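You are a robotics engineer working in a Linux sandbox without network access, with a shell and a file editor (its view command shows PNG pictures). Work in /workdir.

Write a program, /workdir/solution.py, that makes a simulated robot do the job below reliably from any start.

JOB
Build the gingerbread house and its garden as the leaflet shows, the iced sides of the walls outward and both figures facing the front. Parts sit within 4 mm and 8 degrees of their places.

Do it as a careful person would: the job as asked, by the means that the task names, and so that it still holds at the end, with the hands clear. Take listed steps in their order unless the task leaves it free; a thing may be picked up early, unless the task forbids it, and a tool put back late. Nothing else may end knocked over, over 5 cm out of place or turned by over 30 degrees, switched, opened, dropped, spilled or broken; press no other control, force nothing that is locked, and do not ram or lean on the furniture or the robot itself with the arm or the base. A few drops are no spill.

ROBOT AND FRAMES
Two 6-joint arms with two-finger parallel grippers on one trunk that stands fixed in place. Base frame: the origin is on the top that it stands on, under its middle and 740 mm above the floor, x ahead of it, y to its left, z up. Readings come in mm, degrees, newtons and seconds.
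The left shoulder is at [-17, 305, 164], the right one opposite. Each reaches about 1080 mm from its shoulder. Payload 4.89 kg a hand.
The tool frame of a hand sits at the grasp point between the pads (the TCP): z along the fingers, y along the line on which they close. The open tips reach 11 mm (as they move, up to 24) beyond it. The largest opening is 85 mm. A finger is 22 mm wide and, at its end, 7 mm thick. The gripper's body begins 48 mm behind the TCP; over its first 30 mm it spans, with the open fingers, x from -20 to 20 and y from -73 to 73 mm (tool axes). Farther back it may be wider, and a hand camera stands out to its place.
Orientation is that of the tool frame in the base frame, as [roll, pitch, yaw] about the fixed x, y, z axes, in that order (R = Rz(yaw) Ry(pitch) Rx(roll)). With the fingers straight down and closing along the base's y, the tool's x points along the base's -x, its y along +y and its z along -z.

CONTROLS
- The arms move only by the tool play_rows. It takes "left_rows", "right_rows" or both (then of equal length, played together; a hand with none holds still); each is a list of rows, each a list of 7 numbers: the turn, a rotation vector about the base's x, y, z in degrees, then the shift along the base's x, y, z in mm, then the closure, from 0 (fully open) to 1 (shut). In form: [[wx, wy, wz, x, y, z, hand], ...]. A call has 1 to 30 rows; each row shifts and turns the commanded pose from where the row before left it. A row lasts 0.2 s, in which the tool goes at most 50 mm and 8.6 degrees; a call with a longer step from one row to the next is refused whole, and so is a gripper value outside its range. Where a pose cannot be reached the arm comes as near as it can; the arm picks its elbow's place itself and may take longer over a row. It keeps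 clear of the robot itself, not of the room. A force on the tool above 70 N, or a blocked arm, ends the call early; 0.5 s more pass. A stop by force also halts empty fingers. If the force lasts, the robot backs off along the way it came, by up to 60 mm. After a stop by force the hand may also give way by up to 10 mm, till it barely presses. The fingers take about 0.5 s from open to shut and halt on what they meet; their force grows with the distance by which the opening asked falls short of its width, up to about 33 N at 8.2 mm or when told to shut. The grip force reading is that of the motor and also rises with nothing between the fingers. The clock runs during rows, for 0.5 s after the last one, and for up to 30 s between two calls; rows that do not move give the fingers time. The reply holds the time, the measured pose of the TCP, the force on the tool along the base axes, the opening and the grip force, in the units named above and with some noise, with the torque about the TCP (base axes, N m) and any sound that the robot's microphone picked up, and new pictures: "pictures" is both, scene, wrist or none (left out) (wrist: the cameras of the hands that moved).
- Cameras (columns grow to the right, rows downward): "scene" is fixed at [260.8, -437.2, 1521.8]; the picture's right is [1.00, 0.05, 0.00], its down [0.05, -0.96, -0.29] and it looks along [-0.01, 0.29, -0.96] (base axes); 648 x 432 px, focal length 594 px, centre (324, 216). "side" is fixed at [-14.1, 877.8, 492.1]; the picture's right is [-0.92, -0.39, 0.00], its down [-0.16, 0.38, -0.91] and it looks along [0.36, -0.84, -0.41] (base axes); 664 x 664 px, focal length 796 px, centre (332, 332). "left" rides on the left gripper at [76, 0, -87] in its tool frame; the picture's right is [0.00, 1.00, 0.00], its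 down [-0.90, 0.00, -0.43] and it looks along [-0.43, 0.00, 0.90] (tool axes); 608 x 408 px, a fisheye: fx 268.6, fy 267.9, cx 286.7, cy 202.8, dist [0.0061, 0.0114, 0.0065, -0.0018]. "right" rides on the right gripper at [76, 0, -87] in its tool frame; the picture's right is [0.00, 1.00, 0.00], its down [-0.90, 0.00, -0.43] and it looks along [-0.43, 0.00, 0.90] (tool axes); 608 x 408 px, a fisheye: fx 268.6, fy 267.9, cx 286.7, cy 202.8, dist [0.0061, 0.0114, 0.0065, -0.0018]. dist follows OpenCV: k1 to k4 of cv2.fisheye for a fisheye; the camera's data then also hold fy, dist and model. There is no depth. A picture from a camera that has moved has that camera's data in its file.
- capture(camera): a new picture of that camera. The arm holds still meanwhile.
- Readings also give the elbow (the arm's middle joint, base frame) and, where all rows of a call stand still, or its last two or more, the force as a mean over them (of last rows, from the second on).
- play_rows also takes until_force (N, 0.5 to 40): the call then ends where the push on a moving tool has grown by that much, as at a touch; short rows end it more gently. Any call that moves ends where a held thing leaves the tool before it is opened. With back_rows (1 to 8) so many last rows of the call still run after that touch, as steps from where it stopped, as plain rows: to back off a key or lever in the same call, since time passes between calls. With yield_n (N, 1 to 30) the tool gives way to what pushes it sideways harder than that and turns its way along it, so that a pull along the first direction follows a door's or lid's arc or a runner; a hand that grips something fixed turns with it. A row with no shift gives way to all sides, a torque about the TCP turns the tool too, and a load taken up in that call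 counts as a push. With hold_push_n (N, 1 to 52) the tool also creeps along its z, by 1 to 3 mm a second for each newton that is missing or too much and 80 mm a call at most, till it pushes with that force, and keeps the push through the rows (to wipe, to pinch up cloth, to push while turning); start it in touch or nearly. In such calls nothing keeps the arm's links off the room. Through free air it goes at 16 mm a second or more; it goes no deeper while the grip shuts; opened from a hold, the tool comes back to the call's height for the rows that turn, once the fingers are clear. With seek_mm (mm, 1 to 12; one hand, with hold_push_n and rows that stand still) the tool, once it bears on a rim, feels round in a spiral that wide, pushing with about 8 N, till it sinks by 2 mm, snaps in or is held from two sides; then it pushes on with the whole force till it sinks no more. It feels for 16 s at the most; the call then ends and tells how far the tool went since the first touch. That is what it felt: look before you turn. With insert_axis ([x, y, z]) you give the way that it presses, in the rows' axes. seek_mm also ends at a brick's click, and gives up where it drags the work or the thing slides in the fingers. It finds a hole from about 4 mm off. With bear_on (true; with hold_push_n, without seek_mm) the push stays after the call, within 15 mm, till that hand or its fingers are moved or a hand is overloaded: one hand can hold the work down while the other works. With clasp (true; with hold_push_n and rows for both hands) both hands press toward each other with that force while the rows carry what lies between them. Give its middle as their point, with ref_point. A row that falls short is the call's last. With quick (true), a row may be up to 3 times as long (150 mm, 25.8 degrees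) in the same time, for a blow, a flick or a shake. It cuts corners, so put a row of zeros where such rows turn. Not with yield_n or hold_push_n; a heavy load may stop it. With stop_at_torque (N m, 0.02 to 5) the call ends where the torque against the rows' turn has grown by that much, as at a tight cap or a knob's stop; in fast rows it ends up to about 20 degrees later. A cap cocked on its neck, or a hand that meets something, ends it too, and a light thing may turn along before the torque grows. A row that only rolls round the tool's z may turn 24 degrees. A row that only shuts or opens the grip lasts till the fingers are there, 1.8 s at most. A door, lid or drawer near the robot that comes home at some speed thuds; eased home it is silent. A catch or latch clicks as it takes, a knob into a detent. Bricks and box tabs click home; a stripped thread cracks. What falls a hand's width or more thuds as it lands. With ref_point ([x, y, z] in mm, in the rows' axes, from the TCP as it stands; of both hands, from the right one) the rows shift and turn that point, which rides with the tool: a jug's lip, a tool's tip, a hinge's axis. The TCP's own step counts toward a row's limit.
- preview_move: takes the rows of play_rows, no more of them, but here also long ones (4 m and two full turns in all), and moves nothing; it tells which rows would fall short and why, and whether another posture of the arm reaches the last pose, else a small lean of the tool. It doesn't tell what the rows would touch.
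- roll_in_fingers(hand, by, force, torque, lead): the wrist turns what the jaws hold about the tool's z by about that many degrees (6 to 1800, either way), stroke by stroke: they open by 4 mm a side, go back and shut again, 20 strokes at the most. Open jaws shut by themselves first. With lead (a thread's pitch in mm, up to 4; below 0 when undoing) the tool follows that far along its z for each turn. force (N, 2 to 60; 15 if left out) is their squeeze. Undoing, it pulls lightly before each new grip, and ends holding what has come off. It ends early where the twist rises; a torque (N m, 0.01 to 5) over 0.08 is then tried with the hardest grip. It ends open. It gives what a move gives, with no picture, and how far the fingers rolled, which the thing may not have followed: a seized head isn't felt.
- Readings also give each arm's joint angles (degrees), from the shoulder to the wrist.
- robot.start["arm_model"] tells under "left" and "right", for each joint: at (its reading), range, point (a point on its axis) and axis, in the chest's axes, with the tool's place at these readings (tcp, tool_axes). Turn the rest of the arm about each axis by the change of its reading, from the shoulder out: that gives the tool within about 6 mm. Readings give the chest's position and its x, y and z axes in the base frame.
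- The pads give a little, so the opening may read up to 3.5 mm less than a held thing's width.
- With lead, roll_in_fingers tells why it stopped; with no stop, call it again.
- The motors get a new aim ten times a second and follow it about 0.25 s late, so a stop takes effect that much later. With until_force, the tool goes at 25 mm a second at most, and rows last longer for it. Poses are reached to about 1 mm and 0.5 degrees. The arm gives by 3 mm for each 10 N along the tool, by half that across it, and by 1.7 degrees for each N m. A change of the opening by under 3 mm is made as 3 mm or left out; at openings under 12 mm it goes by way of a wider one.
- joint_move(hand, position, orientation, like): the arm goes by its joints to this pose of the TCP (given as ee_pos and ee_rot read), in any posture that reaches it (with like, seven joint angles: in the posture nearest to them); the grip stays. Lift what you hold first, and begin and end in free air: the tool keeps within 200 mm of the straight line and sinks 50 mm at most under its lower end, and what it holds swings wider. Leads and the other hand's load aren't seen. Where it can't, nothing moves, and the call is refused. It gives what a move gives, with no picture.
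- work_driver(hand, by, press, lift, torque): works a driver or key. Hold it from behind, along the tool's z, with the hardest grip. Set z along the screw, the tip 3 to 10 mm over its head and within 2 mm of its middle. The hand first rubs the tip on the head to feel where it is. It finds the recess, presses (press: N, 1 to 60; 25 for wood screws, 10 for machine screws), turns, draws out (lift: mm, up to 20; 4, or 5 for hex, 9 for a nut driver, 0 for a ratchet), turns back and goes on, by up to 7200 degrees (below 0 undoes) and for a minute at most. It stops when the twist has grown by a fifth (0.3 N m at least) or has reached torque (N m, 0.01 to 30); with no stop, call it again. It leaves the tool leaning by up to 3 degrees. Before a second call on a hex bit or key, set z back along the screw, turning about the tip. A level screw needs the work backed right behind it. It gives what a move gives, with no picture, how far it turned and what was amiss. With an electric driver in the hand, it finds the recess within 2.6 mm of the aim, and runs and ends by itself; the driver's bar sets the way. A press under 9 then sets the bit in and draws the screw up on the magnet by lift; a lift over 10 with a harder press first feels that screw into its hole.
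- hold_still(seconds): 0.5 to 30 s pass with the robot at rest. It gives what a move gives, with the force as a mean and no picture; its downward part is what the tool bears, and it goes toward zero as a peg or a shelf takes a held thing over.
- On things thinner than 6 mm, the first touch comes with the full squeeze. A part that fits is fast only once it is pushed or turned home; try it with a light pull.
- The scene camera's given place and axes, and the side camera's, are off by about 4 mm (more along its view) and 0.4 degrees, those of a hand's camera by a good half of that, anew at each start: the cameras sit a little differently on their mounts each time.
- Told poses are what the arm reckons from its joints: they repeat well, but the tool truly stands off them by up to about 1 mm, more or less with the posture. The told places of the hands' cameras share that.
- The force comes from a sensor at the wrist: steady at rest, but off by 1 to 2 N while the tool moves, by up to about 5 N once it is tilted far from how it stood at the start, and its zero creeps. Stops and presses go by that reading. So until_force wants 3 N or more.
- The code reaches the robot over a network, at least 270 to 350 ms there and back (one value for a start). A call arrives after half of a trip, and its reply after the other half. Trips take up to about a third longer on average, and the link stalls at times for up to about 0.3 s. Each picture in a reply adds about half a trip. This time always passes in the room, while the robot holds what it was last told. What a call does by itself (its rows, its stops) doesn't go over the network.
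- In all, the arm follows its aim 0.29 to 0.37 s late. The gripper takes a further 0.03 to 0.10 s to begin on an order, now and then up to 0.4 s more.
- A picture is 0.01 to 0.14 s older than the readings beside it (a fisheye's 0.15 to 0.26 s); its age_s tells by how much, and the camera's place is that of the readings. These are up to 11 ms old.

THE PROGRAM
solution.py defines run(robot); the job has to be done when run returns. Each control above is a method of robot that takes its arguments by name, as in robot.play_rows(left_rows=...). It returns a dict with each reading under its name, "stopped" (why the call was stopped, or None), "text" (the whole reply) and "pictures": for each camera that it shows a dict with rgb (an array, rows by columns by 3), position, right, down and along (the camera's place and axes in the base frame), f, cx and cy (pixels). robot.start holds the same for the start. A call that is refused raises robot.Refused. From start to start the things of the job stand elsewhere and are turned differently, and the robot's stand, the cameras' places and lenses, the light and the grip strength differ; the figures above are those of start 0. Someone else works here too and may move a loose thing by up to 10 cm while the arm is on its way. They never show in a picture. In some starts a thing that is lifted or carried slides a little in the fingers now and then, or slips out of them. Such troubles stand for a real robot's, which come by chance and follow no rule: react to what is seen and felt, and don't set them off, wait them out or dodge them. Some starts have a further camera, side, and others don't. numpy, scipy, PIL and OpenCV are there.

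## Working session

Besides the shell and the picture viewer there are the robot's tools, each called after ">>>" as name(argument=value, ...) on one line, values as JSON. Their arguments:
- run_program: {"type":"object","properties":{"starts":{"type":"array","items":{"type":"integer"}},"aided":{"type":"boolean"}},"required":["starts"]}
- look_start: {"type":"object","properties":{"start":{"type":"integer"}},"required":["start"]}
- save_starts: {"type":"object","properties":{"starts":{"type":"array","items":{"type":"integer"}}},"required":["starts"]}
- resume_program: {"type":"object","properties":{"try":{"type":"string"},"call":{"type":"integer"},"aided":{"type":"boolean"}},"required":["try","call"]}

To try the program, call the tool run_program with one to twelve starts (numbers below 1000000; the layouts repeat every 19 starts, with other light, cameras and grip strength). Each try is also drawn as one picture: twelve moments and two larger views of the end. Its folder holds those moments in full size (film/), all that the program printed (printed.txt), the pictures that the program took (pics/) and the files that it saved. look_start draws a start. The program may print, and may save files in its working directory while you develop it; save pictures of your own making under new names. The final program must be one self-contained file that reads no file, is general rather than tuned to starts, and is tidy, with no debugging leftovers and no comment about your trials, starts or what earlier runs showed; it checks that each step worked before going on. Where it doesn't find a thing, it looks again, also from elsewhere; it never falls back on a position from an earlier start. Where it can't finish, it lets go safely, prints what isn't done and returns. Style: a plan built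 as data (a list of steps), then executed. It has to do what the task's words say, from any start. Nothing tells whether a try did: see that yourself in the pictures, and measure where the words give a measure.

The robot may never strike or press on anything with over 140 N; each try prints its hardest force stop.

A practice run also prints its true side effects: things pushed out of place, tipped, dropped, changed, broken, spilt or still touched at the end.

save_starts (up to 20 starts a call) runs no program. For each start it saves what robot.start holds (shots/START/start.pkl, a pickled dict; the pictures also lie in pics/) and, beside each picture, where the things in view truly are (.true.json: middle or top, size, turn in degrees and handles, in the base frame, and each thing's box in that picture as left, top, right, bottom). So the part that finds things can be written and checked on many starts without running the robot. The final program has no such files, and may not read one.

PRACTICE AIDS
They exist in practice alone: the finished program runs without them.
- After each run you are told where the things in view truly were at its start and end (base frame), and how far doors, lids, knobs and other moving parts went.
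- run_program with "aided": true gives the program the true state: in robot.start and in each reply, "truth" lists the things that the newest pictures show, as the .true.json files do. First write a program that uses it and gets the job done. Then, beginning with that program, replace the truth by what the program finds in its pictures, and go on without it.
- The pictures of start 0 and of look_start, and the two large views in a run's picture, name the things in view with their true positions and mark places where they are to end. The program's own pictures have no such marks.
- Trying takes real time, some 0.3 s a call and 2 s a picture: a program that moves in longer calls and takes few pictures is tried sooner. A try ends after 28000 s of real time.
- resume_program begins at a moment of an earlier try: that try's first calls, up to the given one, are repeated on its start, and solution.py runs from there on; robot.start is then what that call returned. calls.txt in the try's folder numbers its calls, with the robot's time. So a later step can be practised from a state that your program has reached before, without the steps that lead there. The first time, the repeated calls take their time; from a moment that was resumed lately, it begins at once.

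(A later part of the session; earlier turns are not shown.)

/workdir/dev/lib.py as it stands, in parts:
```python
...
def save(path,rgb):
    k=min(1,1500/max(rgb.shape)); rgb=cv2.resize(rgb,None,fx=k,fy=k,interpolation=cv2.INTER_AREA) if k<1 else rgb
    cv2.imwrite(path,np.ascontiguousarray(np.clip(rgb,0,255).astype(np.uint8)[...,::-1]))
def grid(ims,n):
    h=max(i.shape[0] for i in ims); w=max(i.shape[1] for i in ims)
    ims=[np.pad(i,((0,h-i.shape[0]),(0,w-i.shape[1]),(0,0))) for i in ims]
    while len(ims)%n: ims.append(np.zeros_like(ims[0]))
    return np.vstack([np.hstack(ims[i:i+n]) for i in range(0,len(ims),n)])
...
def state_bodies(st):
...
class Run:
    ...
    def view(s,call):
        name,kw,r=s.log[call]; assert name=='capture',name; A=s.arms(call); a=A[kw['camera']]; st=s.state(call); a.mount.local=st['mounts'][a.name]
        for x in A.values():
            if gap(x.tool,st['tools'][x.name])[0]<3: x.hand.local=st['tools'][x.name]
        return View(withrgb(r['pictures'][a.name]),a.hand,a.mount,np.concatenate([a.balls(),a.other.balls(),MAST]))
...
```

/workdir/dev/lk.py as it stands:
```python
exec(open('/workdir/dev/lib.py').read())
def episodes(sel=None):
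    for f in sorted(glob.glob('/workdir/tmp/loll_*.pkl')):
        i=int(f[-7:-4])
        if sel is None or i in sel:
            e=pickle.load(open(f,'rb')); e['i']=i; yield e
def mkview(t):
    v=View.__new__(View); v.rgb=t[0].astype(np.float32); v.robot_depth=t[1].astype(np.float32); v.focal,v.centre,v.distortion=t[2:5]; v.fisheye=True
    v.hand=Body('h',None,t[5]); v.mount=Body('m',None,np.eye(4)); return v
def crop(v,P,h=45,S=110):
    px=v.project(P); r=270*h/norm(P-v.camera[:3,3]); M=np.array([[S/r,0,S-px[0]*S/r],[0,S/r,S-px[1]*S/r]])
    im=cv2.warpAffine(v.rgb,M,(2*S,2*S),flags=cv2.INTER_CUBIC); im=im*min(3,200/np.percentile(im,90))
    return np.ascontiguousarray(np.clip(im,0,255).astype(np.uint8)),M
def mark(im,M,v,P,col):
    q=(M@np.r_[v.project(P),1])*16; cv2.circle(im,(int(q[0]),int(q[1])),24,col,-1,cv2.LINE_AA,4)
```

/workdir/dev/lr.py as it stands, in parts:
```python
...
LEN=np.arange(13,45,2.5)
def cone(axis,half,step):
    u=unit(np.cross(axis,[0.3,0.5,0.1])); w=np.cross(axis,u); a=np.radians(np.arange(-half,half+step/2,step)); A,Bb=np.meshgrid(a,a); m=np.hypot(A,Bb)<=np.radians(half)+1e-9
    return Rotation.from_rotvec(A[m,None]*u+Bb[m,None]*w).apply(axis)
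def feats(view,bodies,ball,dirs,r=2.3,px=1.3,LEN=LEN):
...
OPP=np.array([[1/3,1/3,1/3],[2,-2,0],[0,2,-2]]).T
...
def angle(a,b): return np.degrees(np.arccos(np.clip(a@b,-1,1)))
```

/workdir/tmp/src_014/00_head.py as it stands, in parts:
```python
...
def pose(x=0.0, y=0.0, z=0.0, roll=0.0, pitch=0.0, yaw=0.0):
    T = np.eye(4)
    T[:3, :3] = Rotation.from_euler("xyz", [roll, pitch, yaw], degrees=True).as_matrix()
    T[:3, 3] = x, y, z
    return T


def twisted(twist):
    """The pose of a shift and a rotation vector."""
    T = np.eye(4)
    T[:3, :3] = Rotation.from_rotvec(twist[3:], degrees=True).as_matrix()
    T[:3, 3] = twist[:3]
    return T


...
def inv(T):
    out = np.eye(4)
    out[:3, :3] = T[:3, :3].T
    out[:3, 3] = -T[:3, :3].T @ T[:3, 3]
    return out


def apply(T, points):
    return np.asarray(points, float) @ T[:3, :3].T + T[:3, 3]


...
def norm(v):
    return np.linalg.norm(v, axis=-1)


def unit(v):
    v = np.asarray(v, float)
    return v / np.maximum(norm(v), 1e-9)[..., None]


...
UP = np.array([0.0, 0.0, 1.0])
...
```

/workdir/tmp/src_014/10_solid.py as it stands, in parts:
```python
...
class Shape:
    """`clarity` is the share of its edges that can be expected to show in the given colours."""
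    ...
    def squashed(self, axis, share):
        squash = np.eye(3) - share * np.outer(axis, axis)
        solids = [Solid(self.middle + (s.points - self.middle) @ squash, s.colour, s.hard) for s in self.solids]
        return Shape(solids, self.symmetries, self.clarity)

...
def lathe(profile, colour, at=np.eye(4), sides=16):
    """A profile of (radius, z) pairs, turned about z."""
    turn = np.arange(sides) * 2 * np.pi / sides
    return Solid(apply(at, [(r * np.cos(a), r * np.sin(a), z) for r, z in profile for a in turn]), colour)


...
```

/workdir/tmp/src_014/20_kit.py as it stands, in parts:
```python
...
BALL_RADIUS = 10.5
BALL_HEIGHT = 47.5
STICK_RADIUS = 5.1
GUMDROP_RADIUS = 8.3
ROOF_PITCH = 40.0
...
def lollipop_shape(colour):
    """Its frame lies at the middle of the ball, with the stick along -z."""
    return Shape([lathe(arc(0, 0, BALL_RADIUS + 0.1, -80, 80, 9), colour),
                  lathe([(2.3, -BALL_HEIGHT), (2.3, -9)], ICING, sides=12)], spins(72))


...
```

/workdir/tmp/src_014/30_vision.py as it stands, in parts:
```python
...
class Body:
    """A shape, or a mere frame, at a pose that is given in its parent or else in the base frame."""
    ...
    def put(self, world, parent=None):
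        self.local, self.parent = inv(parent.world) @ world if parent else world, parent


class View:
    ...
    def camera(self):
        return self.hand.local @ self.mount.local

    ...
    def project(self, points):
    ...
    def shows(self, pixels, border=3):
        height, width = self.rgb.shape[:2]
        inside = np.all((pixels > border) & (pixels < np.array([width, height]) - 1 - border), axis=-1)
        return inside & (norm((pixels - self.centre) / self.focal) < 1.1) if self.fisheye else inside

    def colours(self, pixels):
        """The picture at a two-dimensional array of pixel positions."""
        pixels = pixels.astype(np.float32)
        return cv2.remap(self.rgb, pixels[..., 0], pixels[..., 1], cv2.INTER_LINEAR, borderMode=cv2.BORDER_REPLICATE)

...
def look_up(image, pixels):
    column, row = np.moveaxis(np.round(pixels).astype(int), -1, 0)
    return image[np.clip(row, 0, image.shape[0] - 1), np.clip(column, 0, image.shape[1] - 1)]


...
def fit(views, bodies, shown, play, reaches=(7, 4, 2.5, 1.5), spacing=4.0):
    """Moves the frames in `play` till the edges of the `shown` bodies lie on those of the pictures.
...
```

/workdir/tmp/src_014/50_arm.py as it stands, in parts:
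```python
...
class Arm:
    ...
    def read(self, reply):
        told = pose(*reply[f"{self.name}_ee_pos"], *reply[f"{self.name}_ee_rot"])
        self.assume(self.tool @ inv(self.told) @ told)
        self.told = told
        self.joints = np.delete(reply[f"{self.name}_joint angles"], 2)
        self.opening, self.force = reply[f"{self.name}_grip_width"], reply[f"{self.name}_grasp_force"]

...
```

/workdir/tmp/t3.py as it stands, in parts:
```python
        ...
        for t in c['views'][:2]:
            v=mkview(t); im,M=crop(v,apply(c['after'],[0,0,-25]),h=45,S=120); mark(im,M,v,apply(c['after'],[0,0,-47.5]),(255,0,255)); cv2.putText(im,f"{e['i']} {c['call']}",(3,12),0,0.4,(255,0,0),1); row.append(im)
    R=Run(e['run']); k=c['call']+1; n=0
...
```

View /workdir/tmp/a.png

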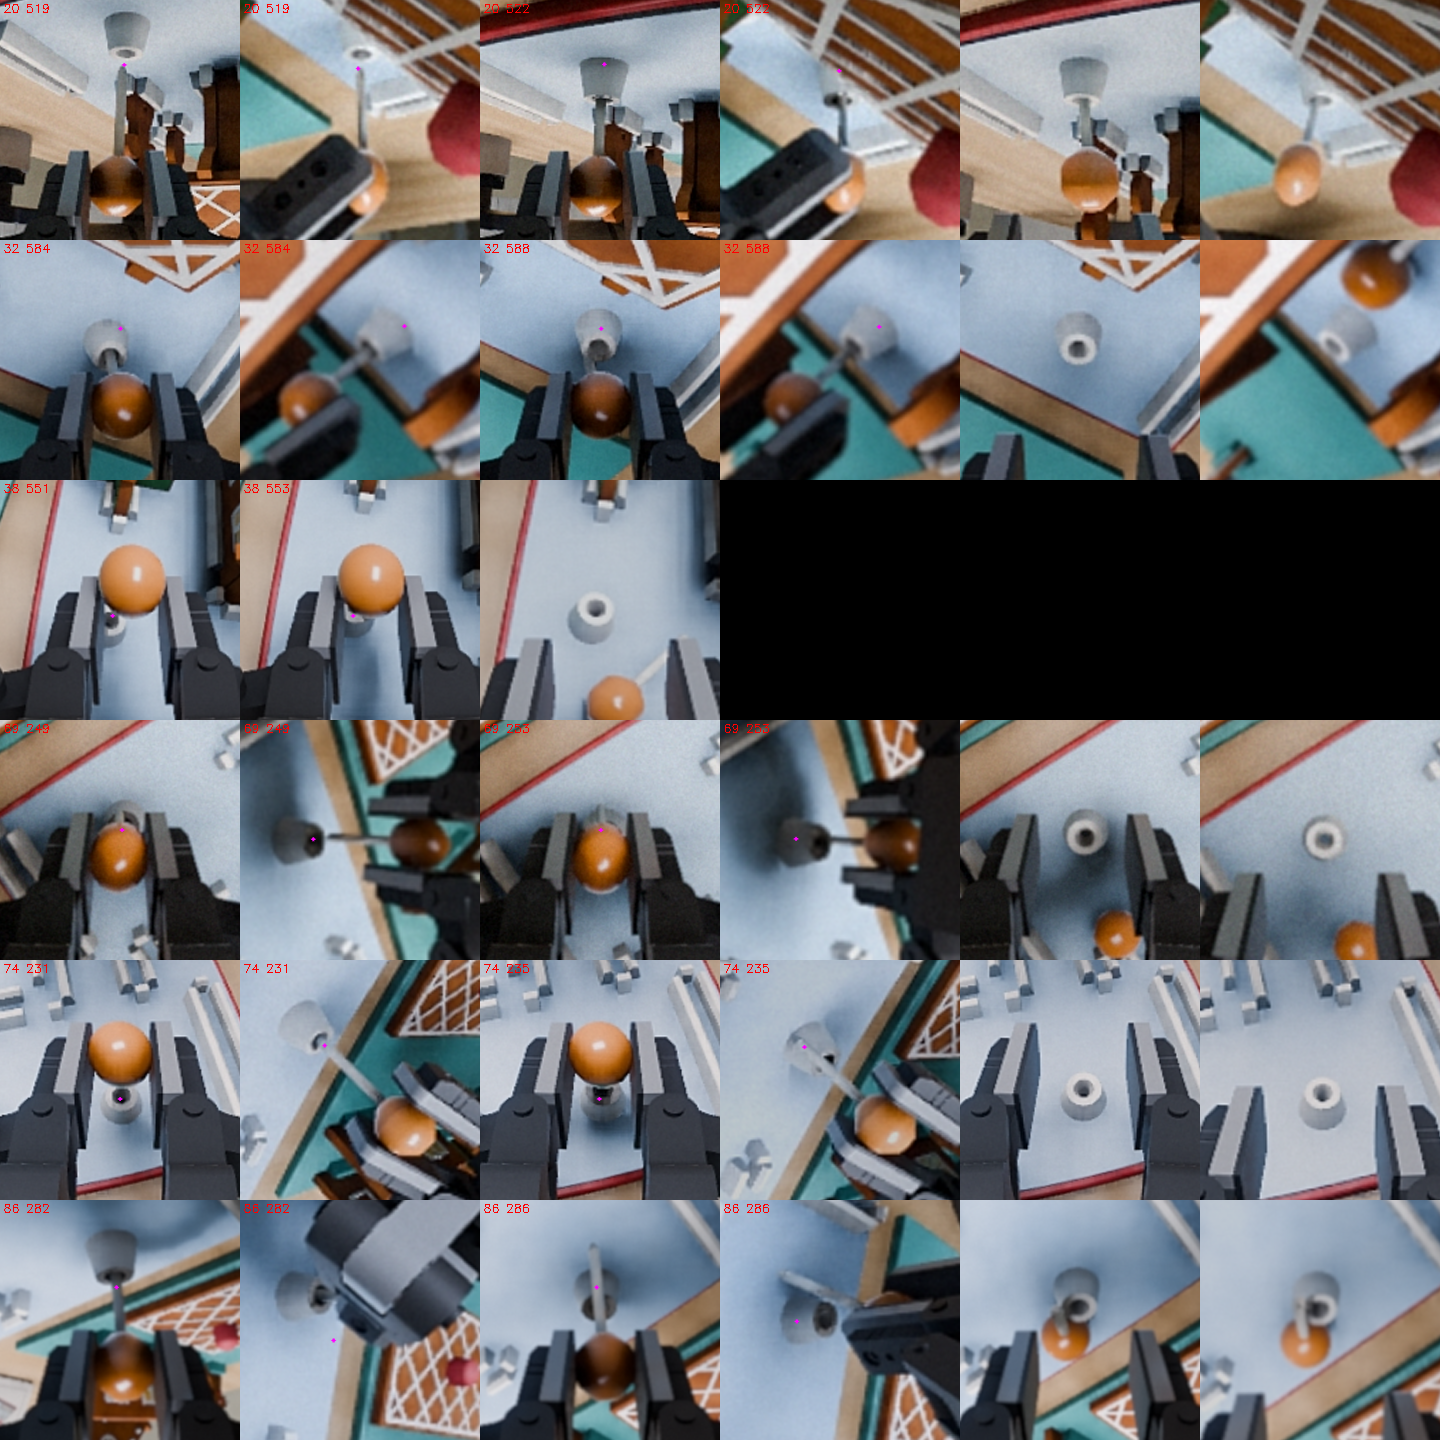

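```bash
cd /workdir && export OMP_NUM_THREADS=1 && cat > tmp/t4.py <<'E'
exec(open('/workdir/dev/lr.py').read())
def sc(view,ball,dirs,L):
    col,vis=feats(view,None,ball,dirs,LEN=L); o=col@OPP
    e1=norm(o[:,:,0]-o[:,:,1]); e2=norm(o[:,:,4]-o[:,:,3]); f=lambda e: e/(e+0.2)
    s=np.sqrt(f(e1)*f(e2))/(1+(norm(o[:,:,2,1:])/0.35)**2)-0.2
    return (s*vis).sum(1)
good=[];bad=[]
for e in episodes():
    if 'table' in (e['end'] or ''): continue
    for c in e['checks']:
        if not c['views'] or not 55<c['onboard'][2]<63.5 or abs(abs(c['onboard'][0])-108)>5: continue
        views=[mkview(t) for t in c['views']]; dirs=cone(-UP.astype(float),35,1.0); off=np.degrees(np.arccos(-dirs[:,2]))
        S=sum(sc(v,c['after'][:3,3],dirs,np.arange(13,33,2.0)) for v in views)
        m=S[off<3.5].max()-S[off>11].max(); t=(c['truth'] or {}).get('tilt')
        miss=(t is not None and t>9) or (t is None and 'stay' in (e['end'] or '') and c is e['checks'][-1])
        (bad if miss else good).append((round(m,1),e['i'],len(views),round(S[off<3.5].max(),1),t))
print('bad',[tuple(map(lambda x:None if x is None else float(x),b)) for b in sorted(bad,key=lambda x:x[0])])
print('good',len(good),[tuple(map(lambda x:None if x is None else float(x),b)) for b in sorted(good,key=lambda x:x[0])[:22]])
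E
python -W ignore tmp/t4.py
```

```text
bad [(-4.4, 33.0, 2.0, 2.7, 13.0), (-2.4, 86.0, 2.0, 2.6, 32.0), (-1.5, 74.0, 2.0, 3.3, 16.0), (-1.0, 38.0, 1.0, 0.0, 13.0), (-0.8, 32.0, 2.0, 2.4, 15.0), (-0.2, 69.0, 2.0, 2.9, 14.0), (-0.1, 69.0, 2.0, 2.7, 14.0)]
good 101 [(-2.5, 56.0, 2.0, 0.2, 2.0), (-2.1, 56.0, 2.0, 0.0, 1.0), (-2.1, 89.0, 2.0, 3.5, 1.0), (-1.9, 104.0, 2.0, 1.4, 0.0), (-1.5, 4.0, 2.0, 1.0, None), (-1.4, 66.0, 2.0, 1.1, None), (-1.3, 4.0, 2.0, 1.2, None), (-1.3, 41.0, 2.0, 3.1, 2.0), (-1.2, 59.0, 2.0, 1.4, None), (-1.1, 13.0, 2.0, 1.9, 1.0), (-1.1, 69.0, 2.0, 2.9, 2.0), (-1.0, 32.0, 2.0, 4.0, 0.0), (-1.0, 77.0, 2.0, 2.0, 2.0), (-1.0, 106.0, 2.0, 2.5, 1.0), (-1.0, 110.0, 2.0, 2.5, 1.0), (-0.9, 31.0, 2.0, 3.6, 1.0), (-0.9, 96.0, 2.0, 2.1, 0.0), (-0.9, 106.0, 2.0, 3.0, 1.0), (-0.7, 14.0, 2.0, 2.6, None), (-0.7, 84.0, 2.0, 3.2, 1.0), (-0.6, 12.0, 2.0, 2.5, 2.0), (-0.6, 29.0, 2.0, 0.9, 0.0)]
```

```bash
cd /workdir && export OMP_NUM_THREADS=1 && cat > tmp/t5.py <<'E'
exec(open('/workdir/dev/lr.py').read())
D=[]
for e in episodes():
    if 'table' in (e['end'] or '') or e['i'] in (1,33,38,84,87,37,53): continue
    c=e['checks'][0]
    if len(c['views'])<3: continue
    ax=-c['after'][:3,2]; dirs=np.concatenate([cone(ax,40,2.0)]); off=np.degrees(np.arccos(np.clip(dirs@ax,-1,1)))
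    F=[feats(mkview(t),None,c['after'][:3,3],dirs) for t in c['views']]
    D.append((off,[(col.astype(np.float16),vis) for col,vis in F]))
def ev(k=0.2,t=0.35,th=0.2,cw=2,al=0.0,mode=0,sym=0.0):
    O=np.array([[1/3,1/3,1/3],[cw,-cw,0],[0,cw,-cw]],np.float32).T; r3=[];r2=[];err=[]
    for off,F in D:
        S=[]
        for col,vis in F:
            o=col.astype(np.float32)@O; a=o[:,:,1]-o[:,:,0]; b=o[:,:,3]-o[:,:,4]; f=lambda e: e/(e+k)
            e1,e2=norm(a),norm(b)
            s=np.sqrt(f(e1)*f(e2)) if mode==0 else f(np.minimum(e1,e2)) if mode==1 else (f(e1)+f(e2))/2
            if sym: s=s*(1-sym+sym*np.clip((a*b).sum(-1)/(e1*e2+1e-4)*0.5+0.5,0,1))
            s=s/(1+(norm(o[:,:,2,1:])/(t*cw/2))**2)
            if al: s=s/(1+al*norm(np.gradient(o[:,:,2],axis=1)))
            S.append(((s-th)*vis).sum(1))
        T=sum(S); sd=np.std(T); r3.append((T[off<2.9].max()-T[off>6].max())/sd); err.append(off[T.argmax()])
        for i in range(3):
            U=T-S[i]; r2.append(off[U.argmax()]>4.1)
    return f'margin p5 {np.percentile(r3,5):.2f} p20 {np.percentile(r3,20):.2f} med {np.median(r3):.2f} err {np.mean(err):.2f} bad2 {np.mean(r2):.3f}'
print(len(D))
for kw in [{},dict(k=0.1,th=0.3),dict(k=0.4,th=0.13),dict(t=0.2),dict(t=0.6),dict(th=0.1),dict(th=0.3),dict(cw=1),dict(cw=4),dict(al=4,th=0.15),dict(al=10,th=0.12),dict(mode=1),dict(mode=2),dict(sym=0.7,th=0.17),dict(sym=1,th=0.15),dict(sym=0.7,al=6,th=0.12)]:
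    print(kw,ev(**kw),flush=True)
E
time python -W ignore tmp/t5.py
```

```text
93
{} margin p5 1.10 p20 1.55 med 2.01 err 0.54 bad2 0.140
{'k': 0.1, 'th': 0.3} margin p5 0.99 p20 1.38 med 1.84 err 0.70 bad2 0.147
{'k': 0.4, 'th': 0.13} margin p5 1.07 p20 1.64 med 2.16 err 0.55 bad2 0.136
{'t': 0.2} margin p5 0.90 p20 1.47 med 2.09 err 0.81 bad2 0.197
{'t': 0.6} margin p5 1.05 p20 1.49 med 2.01 err 0.51 bad2 0.147
{'th': 0.1} margin p5 0.97 p20 1.50 med 1.98 err 0.56 bad2 0.158
{'th': 0.3} margin p5 1.02 p20 1.51 med 2.00 err 0.54 bad2 0.136
{'cw': 1} margin p5 1.20 p20 1.60 med 2.18 err 0.53 bad2 0.154
{'cw': 4} margin p5 0.98 p20 1.32 med 1.86 err 0.68 bad2 0.165
{'al': 4, 'th': 0.15} margin p5 1.15 p20 1.77 med 2.41 err 0.59 bad2 0.108
{'al': 10, 'th': 0.12} margin p5 1.17 p20 1.92 med 2.52 err 0.55 bad2 0.111
{'mode': 1} margin p5 1.36 p20 1.77 med 2.27 err 0.50 bad2 0.143
{'mode': 2} margin p5 0.85 p20 1.38 med 1.89 err 0.56 bad2 0.151
{'sym': 0.7, 'th': 0.17} margin p5 1.03 p20 1.79 med 2.22 err 0.61 bad2 0.147
{'sym': 1, 'th': 0.15} margin p5 0.75 p20 1.82 med 2.38 err 0.59 bad2 0.147
{'sym': 0.7, 'al': 6, 'th': 0.12} margin p5 1.38 p20 2.01 med 2.58 err 0.62 bad2 0.118
real	0m15.455s
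user	0m15.156s
sys	0m0.248s
```

```bash
cd /workdir && export OMP_NUM_THREADS=1 && python - <<'E'
s=open('tmp/t5.py').read()
s=s[:s.index('for kw in')]+'''for kw in [dict(mode=1,al=a,th=th,cw=cw,t=t,k=k) for a,th in ((6,0.12),(12,0.09)) for cw in (1,1.5) for t in (0.35,0.55) for k in (0.2,0.35)]:
    print(kw,ev(**kw),flush=True)
'''
open('tmp/t5.py','w').write(s)
E
python -W ignore tmp/t5.py
```

```text
93
{'mode': 1, 'al': 6, 'th': 0.12, 'cw': 1, 't': 0.35, 'k': 0.2} margin p5 1.49 p20 1.91 med 2.78 err 0.58 bad2 0.147
{'mode': 1, 'al': 6, 'th': 0.12, 'cw': 1, 't': 0.35, 'k': 0.35} margin p5 1.31 p20 1.80 med 2.58 err 0.51 bad2 0.151
{'mode': 1, 'al': 6, 'th': 0.12, 'cw': 1, 't': 0.55, 'k': 0.2} margin p5 1.40 p20 1.96 med 2.81 err 0.60 bad2 0.143
{'mode': 1, 'al': 6, 'th': 0.12, 'cw': 1, 't': 0.55, 'k': 0.35} margin p5 1.38 p20 1.83 med 2.64 err 0.52 bad2 0.147
{'mode': 1, 'al': 6, 'th': 0.12, 'cw': 1.5, 't': 0.35, 'k': 0.2} margin p5 1.35 p20 2.07 med 2.77 err 0.52 bad2 0.104
{'mode': 1, 'al': 6, 'th': 0.12, 'cw': 1.5, 't': 0.35, 'k': 0.35} margin p5 1.38 p20 1.89 med 2.73 err 0.52 bad2 0.136
{'mode': 1, 'al': 6, 'th': 0.12, 'cw': 1.5, 't': 0.55, 'k': 0.2} margin p5 1.39 p20 2.04 med 2.75 err 0.54 bad2 0.111
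{'mode': 1, 'al': 6, 'th': 0.12, 'cw': 1.5, 't': 0.55, 'k': 0.35} margin p5 1.45 p20 1.92 med 2.64 err 0.52 bad2 0.125
{'mode': 1, 'al': 12, 'th': 0.09, 'cw': 1, 't': 0.35, 'k': 0.2} margin p5 1.45 p20 1.95 med 2.87 err 0.60 bad2 0.118
{'mode': 1, 'al': 12, 'th': 0.09, 'cw': 1, 't': 0.35, 'k': 0.35} margin p5 1.36 p20 1.82 med 2.77 err 0.59 bad2 0.133
{'mode': 1, 'al': 12, 'th': 0.09, 'cw': 1, 't': 0.55, 'k': 0.2} margin p5 1.36 p20 2.02 med 2.91 err 0.60 bad2 0.115
{'mode': 1, 'al': 12, 'th': 0.09, 'cw': 1, 't': 0.55, 'k': 0.35} margin p5 1.44 p20 1.85 med 2.74 err 0.63 bad2 0.125
{'mode': 1, 'al': 12, 'th': 0.09, 'cw': 1.5, 't': 0.35, 'k': 0.2} margin p5 1.42 p20 2.08 med 2.86 err 0.58 bad2 0.108
{'mode': 1, 'al': 12, 'th': 0.09, 'cw': 1.5, 't': 0.35, 'k': 0.35} margin p5 1.37 p20 1.92 med 2.89 err 0.58 bad2 0.133
{'mode': 1, 'al': 12, 'th': 0.09, 'cw': 1.5, 't': 0.55, 'k': 0.2} margin p5 1.43 p20 2.10 med 2.85 err 0.54 bad2 0.111
{'mode': 1, 'al': 12, 'th': 0.09, 'cw': 1.5, 't': 0.55, 'k': 0.35} margin p5 1.41 p20 1.99 med 2.76 err 0.59 bad2 0.118
```

```bash
cd /workdir && export OMP_NUM_THREADS=1 && cat dev/ed.py && cat >> src/30_vision.py <<'E'
HUES = np.array([[1 / 3, 1 / 3, 1 / 3], [1.5, -1.5, 0.0], [0.0, 1.5, -1.5]]).T


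def stem_scores(view, ball, directions):
    """How plainly the picture shows a grey stem from the ball in each direction, be it lighter or darker than its ground."""
    eye = view.camera[:3, 3]
    points = ball + np.arange(BALL_RADIUS + 2.5, BALL_HEIGHT - 2, 2.5)[:, None] * directions[:, None]
    pixels, rays = view.project(points), unit(points - eye)
    sideways = view.project(points + unit(np.cross(directions[:, None], rays))) - pixels
    blur = 1.3 * norm(ball - eye) / view.focal[0]

    def hues(offset):
        return np.log(view.colours(pixels + offset * sideways) + 15) @ HUES

    step = np.min([norm(hues(edge + blur) - hues(edge - blur)) for edge in (-STEM_RADIUS, STEM_RADIUS)], axis=0)
    grey_and_even = 1 / (1 + 9 * norm(hues(0)[..., 1:]) ** 2) / (1 + 6 * norm(np.gradient(hues(0), axis=1)))
    seen = view.shows(pixels) & (look_up(view.robot_depth, pixels) > norm(points - eye))
    seen &= norm(np.cross(ball - eye, rays)) > BALL_RADIUS + 2
    return ((grey_and_even * step / (step + 0.2) - 0.12) * seen).sum(1)


def find_stem(views, lollipop):
    """A lollipop's pose, turned about its ball to where the pictures show its stem, and its lead over other turns."""
    leads = []
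    for widest, count in ((60, 81), (1.5, 11)):
        turns = np.array(list(itertools.product(*[np.linspace(-widest, widest, count)] * 2, [0])))
        directions = -Rotation.from_rotvec(turns, degrees=True).apply(UP) @ lollipop[:3, :3].T
        scores = sum(stem_scores(view, lollipop[:3, 3], directions) for view in views)
        best = scores.argmax()
        leads.append(scores[best] - scores[norm(turns - turns[best]) > 6].max(initial=0))
        lollipop = lollipop @ twisted(np.r_[0, 0, 0, turns[best]])
    return lollipop, leads[0]


E
python - <<'E'
exec(open('/workdir/dev/ed.py').read())
s=open('src/20_kit.py').read()
s=s.replace("BALL_HEIGHT = 47.5\n","BALL_HEIGHT = 47.5\nSTEM_RADIUS = 2.3\n").replace("lathe([(2.3, -BALL_HEIGHT), (2.3, -9)]","lathe([(STEM_RADIUS, -BALL_HEIGHT), (STEM_RADIUS, -9)]").replace("with the stick along -z","with the stem along -z")
open('src/20_kit.py','w').write(s)
E
cat > tmp/t6.py <<'E'
exec(open('/workdir/dev/lr.py').read())
E1=[];rows=[]
for e in episodes():
    if 'table' in (e['end'] or ''): continue
    last=e['checks'][-1]; bd=next(T for n,T,p in last['state']['bodies'] if n=='board'); ob=last['onboard']
    foot=None
    if 'placed' in (e['end'] or ''): foot=apply(inv(last['tool']),apply(bd,[np.sign(ob[0])*108,-34,12]))
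    c=e['checks'][0]
    if len(c['views'])<3: continue
    views=[mkview(t) for t in c['views']]; B=state_bodies(c['state']); part=next(b for b in B if b.name==e['name']); part.local=c['before']; part.shape=part.shape.squashed(part.local[:3,:3].T@c['tool'][:3,1],0.03)
    t0=time.process_time()
    m=fit(views,B,[part],{part:(1.5,1.5,1.5,0.3,0.3,0)},(9,5,2.5,1.5))[part]
    part.local,lead=find_stem(views,part.local); r1=part.local
    m2=fit(views,B,[part],{part:(0.7,0.7,0.7,1.5,1.5,0)},(2.5,2,1.5))[part]; r2=part.local
    def err(T):
        if foot is None: return np.nan
        return norm((apply(T,[0,0,-47.5])-apply(c['tool'],foot))[:2])
    E1.append((err(c['before']),err(c['after']),err(r1),err(r2),lead,m2.share,e['i'],angle(r2[:3,2],c['after'][:3,2])))
E1=np.array(E1); print('cpu',time.process_time()-t0)
print('foot error: before, old, ridge, refined; lead'); print(np.nanpercentile(E1[:,:6],[5,50,80,95,100],axis=0).round(2))
print(E1[(E1[:,4]<1.8)|(E1[:,3]>2)|(E1[:,7]>3)].round(1))
E
python -W ignore tmp/t6.py
```

```text
def sub(path, old, new, count=1):
    s=open('/workdir/'+path).read(); assert s.count(old)>=1,(path,old)
    if count==1: assert s.count(old)==1,(path,old,s.count(old))
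    open('/workdir/'+path,'w').write(s.replace(old,new))
def between(path, a, b, new):
    s=open('/workdir/'+path).read(); i=s.index(a); j=s.index(b,i) if b else len(s); open('/workdir/'+path,'w').write(s[:i]+new+s[j:])
cpu 0.23342715900000144
foot error: before, old, ridge, refined; lead
[[ 0.53  0.19  0.28  0.3   1.64  0.46]
 [ 2.3   0.75  1.02  1.01  4.12  0.63]
 [ 4.58  1.33  1.8   1.66  5.26  0.71]
 [ 6.9   2.2   2.51  2.42  6.48  0.78]
 [ 8.   18.13  5.45  5.93  6.9   0.85]]
[[  nan   nan   nan   nan   0.7   0.6   1.   10.3]
 [  2.    2.    2.4   2.3   4.5   0.7  12.    0.4]
 [  2.3   2.3   2.7   2.5   4.7   0.7  26.    0.1]
 [  8.    3.5   2.5   2.7   6.9   0.6  31.    1. ]
 [  nan   nan   nan   nan   2.2   0.5  33.   12.7]
 [  5.4   0.5   1.    0.8   1.5   0.7  36.    1. ]
 [  nan   nan   nan   nan   1.2   0.5  37.    2.6]
 [  nan   nan   nan   nan   0.3   0.7  38.    3.4]
 [  3.7   1.5   0.7   0.9   3.    0.5  41.    4.6]
 [  4.5   1.4   2.    2.    4.9   0.6  42.    3.2]
 [  1.5   0.4   0.9   0.6   1.7   0.6  44.    0.8]
 [  3.6   0.6   2.2   2.3   3.9   0.6  48.    4.1]
 [  2.2   0.3   0.7   1.2   4.1   0.6  55.    3.4]
 [  6.3   5.9   5.4   5.9   1.8   0.8  56.    0.2]
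 [  3.2   1.3   1.1   1.5   3.7   0.4  59.    4.3]
 [  4.5   1.3   1.3   1.2   2.1   0.5  62.    4.3]
 [  1.    0.4   2.9   2.7   4.1   0.5  68.    4.3]
 [  2.   18.1   2.6   2.3   3.    0.5  84.   24. ]
 [  nan   nan   nan   nan   4.    0.6  86.    4.5]
 [  nan   nan   nan   nan   3.1   0.5  87.   95.3]
 [  3.8   0.3   2.1   2.    5.5   0.7  88.    2.7]
 [  2.2   2.    2.    2.3   6.7   0.6  89.    0.3]
 [  1.8   2.    0.8   1.1   3.    0.5  91.    3.2]
 [  2.2   0.2   1.7   1.8   4.4   0.5  92.    6. ]
 [  6.8   1.2   1.7   1.9   3.4   0.4  98.    5. ]
 [  7.7   1.3   1.5   2.    3.4   0.5 101.    5.7]
 [  6.8   1.1   1.6   1.6   5.1   0.5 106.    3.5]
 [  5.9   3.1   1.2   1.3   1.8   0.5 109.    4.3]
 [  4.6   1.6   2.5   2.6   1.5   0.3 110.    7. ]]
```

```bash
cd /workdir && export OMP_NUM_THREADS=1 && cat > tmp/t6.py <<'E'
exec(open('/workdir/dev/lr.py').read())
E1=[];rows=[]
for e in episodes():
    if 'table' in (e['end'] or ''): continue
    last=e['checks'][-1]; bd=next(T for n,T,p in last['state']['bodies'] if n=='board'); ob=last['onboard']
    foot=None
    if 'placed' in (e['end'] or ''): foot=apply(inv(last['tool']),apply(bd,[np.sign(ob[0])*108,-34,12]))
    c=e['checks'][0]
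    if len(c['views'])<3: continue
    views=[mkview(t) for t in c['views']]; B=state_bodies(c['state']); part=next(b for b in B if b.name==e['name']); full=part.shape=part.shape.squashed(c['before'][:3,:3].T@c['tool'][:3,1],0.03)
    def err(T):
        if foot is None: return np.nan
        return norm((apply(T,[0,0,-47.5])-apply(c['tool'],foot))[:2])
    row=[err(c['after'])]
    part.local=c['before']
    for _ in range(2):
        fit(views,B,[part],{part:(1.5,1.5,1.5,3,3,0)},(9,5,2.5,1.5)); part.local,lead=find_stem(views,part.local); row.append(err(part.local))
    m=fit(views,B,[part],{part:(1,1,1,2,2,0)},(4,2.5,1.5))[part]; row.append(err(part.local)); a=angle(part.local[:3,2],c['after'][:3,2])
    part.local=c['before']; part.shape=Shape(full.solids[:1])
    fit(views,B,[part],{part:(1.5,1.5,1.5,0,0,0)},(9,5,2.5,1.5)); part.local,lead2=find_stem(views,part.local); row.append(err(part.local))
    part.shape=full; m2=fit(views,B,[part],{part:(1,1,1,2,2,0)},(4,2.5,1.5))[part]; row.append(err(part.local))
    E1.append((*row,lead,lead2,m.share,m2.share,e['i'],a))
E1=np.array(E1)
print('foot error: old, ridge1, ridge2, refined, ballonly+ridge, +refined; lead, lead2, shares'); print(np.nanpercentile(E1[:,:10],[5,50,80,95,100],axis=0).round(2))
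print(E1[(E1[:,6]<1.8)|(E1[:,3]>2)|(E1[:,11]>3)].round(1))
E
python -W ignore tmp/t6.py
```

```text
foot error: old, ridge1, ridge2, refined, ballonly+ridge, +refined; lead, lead2, shares
[[ 0.19  0.3   0.27  0.36  0.36  0.29  1.84  1.68  0.52  0.5 ]
 [ 0.75  1.08  1.02  1.02  1.03  1.02  4.37  4.21  0.66  0.66]
 [ 1.33  1.68  1.69  1.69  1.75  1.63  5.54  5.45  0.72  0.72]
 [ 2.2   2.44  2.44  2.32  2.45  2.35  6.92  6.63  0.78  0.78]
 [18.13  5.44  5.35  5.87  5.44  5.83  7.67  7.62  0.87  0.85]]
[[  nan   nan   nan   nan   nan   nan   0.5   0.6   0.6   0.6   1.   10.3]
 [  0.5   0.7   0.7   0.4   0.8   0.4   0.1   0.1   0.5   0.5   9.    0.3]
 [  2.    2.3   2.4   2.3   2.5   2.3   4.6   4.3   0.7   0.7  12.    0.5]
 [  2.3   2.6   2.7   2.4   2.3   2.4   4.7   4.2   0.7   0.7  26.    0.1]
 [  0.4   0.8   0.7   0.5   0.7   0.6   1.8   2.1   0.8   0.8  29.    0.8]
 [  3.5   2.5   2.5   2.7   2.6   2.7   7.1   6.8   0.7   0.7  31.    0.3]
 [  nan   nan   nan   nan   nan   nan   1.8   2.2   0.6   0.6  33.   12. ]
 [  nan   nan   nan   nan   nan   nan   1.2   1.6   0.5   0.5  37.    2.4]
 [  nan   nan   nan   nan   nan   nan   0.4   0.5   0.7   0.7  38.    3.4]
 [  0.6   1.7   2.1   2.1   1.9   2.    3.9   3.2   0.7   0.7  48.    2.6]
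 [  5.9   5.4   5.3   5.9   5.4   5.8   2.6   2.6   0.8   0.8  56.    0.5]
 [  0.4   3.1   3.    2.6   2.9   2.6   3.8   3.7   0.7   0.7  68.    3.6]
 [  1.    0.7   0.5   0.9   1.3   1.9   4.6   4.3   0.6   0.6  78.    3.5]
 [ 18.1   2.3   2.5   2.    2.6   2.5   2.7   2.6   0.6   0.5  84.   23.6]
 [  nan   nan   nan   nan   nan   nan   2.3   2.6   0.5   0.5  87.   95.4]
 [  2.    2.1   2.    2.3   2.    2.3   6.7   6.5   0.6   0.6  89.    0.4]
 [  0.2   1.    1.    1.2   1.7   1.1   4.9   5.8   0.5   0.5  92.    4.3]
 [  1.3   1.8   1.5   2.2   1.5   1.9   3.7   3.9   0.5   0.6 101.    6.3]
 [  1.6   3.8   2.1   2.3   2.3   1.9   3.6   3.6   0.6   0.6 110.    1.2]]
```

```bash
cd /workdir && export OMP_NUM_THREADS=1 && cat > tmp/t7.py <<'E'
exec(open('/workdir/dev/lr.py').read())
ims=[]
for e in episodes([48,68,78,92,101,33]):
    c=e['checks'][0]
    views=[mkview(t) for t in c['views']]; B=state_bodies(c['state']); part=next(b for b in B if b.name==e['name']); full=part.shape=part.shape.squashed(c['before'][:3,:3].T@c['tool'][:3,1],0.03)
    part.local=c['before']
    for _ in range(2):
        fit(views,B,[part],{part:(1.5,1.5,1.5,3,3,0)},(9,5,2.5,1.5)); part.local,lead=find_stem(views,part.local)
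    m=fit(views,B,[part],{part:(1,1,1,2,2,0)},(4,2.5,1.5))[part]
    print(e['i'],(part.local-c['after'])[:3,3].round(1),c['truth'] and c['truth']['tilt'],np.degrees(np.arccos([c['after'][2,2],part.local[2,2]])).round(1))
    for v in views:
        im,M=crop(v,apply(c['after'],[0,0,-20]),h=36,S=125)
        for z in (0,-15,-25,-35,-47.5):
            mark(im,M,v,apply(c['after'],[0,0,z]),(255,0,255)); mark(im,M,v,apply(part.local,[0,0,z]),(0,255,0))
        cv2.putText(im,f"{e['i']}",(3,12),0,0.4,(255,0,0),1); ims.append(im)
save('/workdir/tmp/a.png',grid(ims,6))
E
python -W ignore tmp/t7.py
```

```text
33 [-0.5  0.1 -0.1] 3 [13.1  1.7]
48 [ 0.3 -0.7 -0.1] None [4.5 1.9]
68 [ 0.  -0.1  0.1] 4 [1.4 4.3]
78 [ 0.6 -0.9 -0.8] 1 [2.2 3. ]
92 [-2.  -0.9  0.9] 9 [6.4 2.2]
101 [-2.8 -1.4  1.1] 14 [13.4  7.1]
```

View /workdir/tmp/a.png

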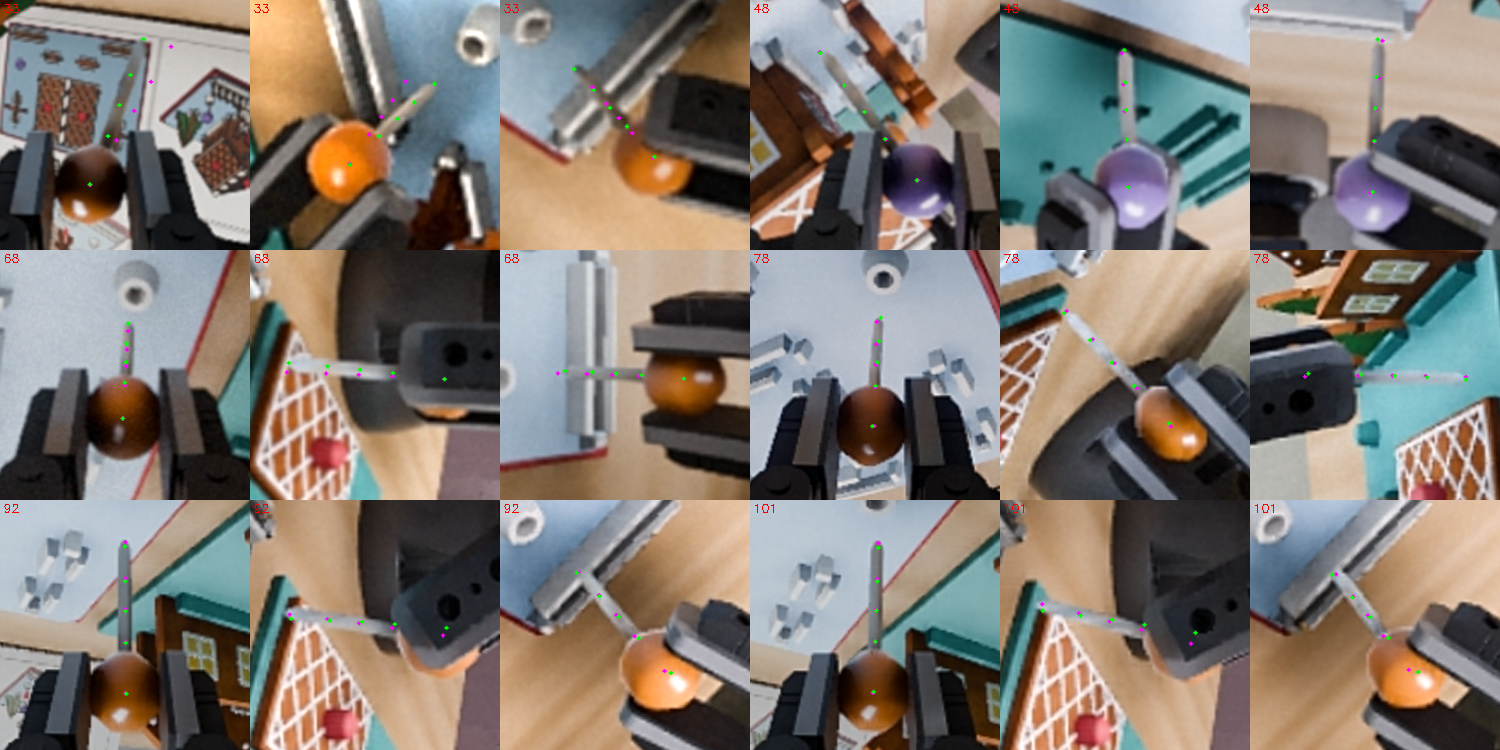

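```bash
cd /workdir && export OMP_NUM_THREADS=1 && cat > tmp/t6.py <<'E'
exec(open('/workdir/dev/lr.py').read())
E1=[]
for e in episodes():
    if 'table' in (e['end'] or '') or e['i'] in (87,1): continue
    last=e['checks'][-1]; bd=next(T for n,T,p in last['state']['bodies'] if n=='board'); ob=last['onboard']
    foot=None
    if 'placed' in (e['end'] or ''): foot=apply(inv(last['tool']),apply(bd,[np.sign(ob[0])*108,-34,12]))
    c=e['checks'][0]
    if len(c['views'])<3: continue
    views=[mkview(t) for t in c['views']]; B=state_bodies(c['state']); part=next(b for b in B if b.name==e['name']); full=part.shape=part.shape.squashed(c['before'][:3,:3].T@c['tool'][:3,1],0.03)
    def err(T):
        return (np.nan if foot is None else norm((apply(T,[0,0,-47.5])-apply(c['tool'],foot))[:2]), abs(np.degrees(np.arccos(T[2,2]))-c['truth']['tilt']) if c['truth'] else np.nan)
    row=[err(c['after'])]
    seat=Body('seat',None,c['tool']@pose(*apply(inv(c['tool']),c['before'][:3,3]))); s0=seat.local
    for play in ((2,1,2,8,8,8),(3,0.7,3,8,8,8)):
        seat.local=s0; part.put(c['before'],seat)
        for _ in range(2):
            fit(views,B,[part],{seat:play},(9,5,2.5,1.5)); T,lead=find_stem(views,part.world); part.put(T,seat)
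        row.append(err(part.world))
        m=fit(views,B,[part],{seat:play},(4,2.5,1.5))[part]; row.append(err(part.world))
    part.put(c['after'],seat); T,lead=find_stem(views,part.world); part.put(T,seat); row.append(err(T))
    m=fit(views,B,[part],{seat:(2,1,2,4,4,4)},(4,2.5,1.5))[part]; row.append(err(part.world))
    E1.append(row)
E1=np.array(E1)
print('old, A ridge, A refined, B ridge, B refined, old+ridge, +refined')
for k in (0,1): print(np.nanpercentile(E1[:,:,k],[50,80,95,100],axis=0).round(2))
E
python -W ignore tmp/t6.py
```

```text
old, A ridge, A refined, B ridge, B refined, old+ridge, +refined
[[ 0.75  0.96  0.88  0.97  0.94  1.    0.94]
 [ 1.33  1.74  1.65  1.71  1.72  1.58  1.6 ]
 [ 2.2   2.43  2.36  2.51  2.36  2.45  2.37]
 [18.13  5.33  5.99  5.38  6.01  5.36  5.87]]
[[ 0.61  0.65  0.52  0.81  0.55  0.62  0.54]
 [ 1.39  1.29  1.06  1.19  1.19  1.    0.98]
 [ 3.01  1.82  1.52  1.66  2.13  2.12  1.7 ]
 [18.8   2.63  3.14  2.33  3.2   4.39  4.49]]
```

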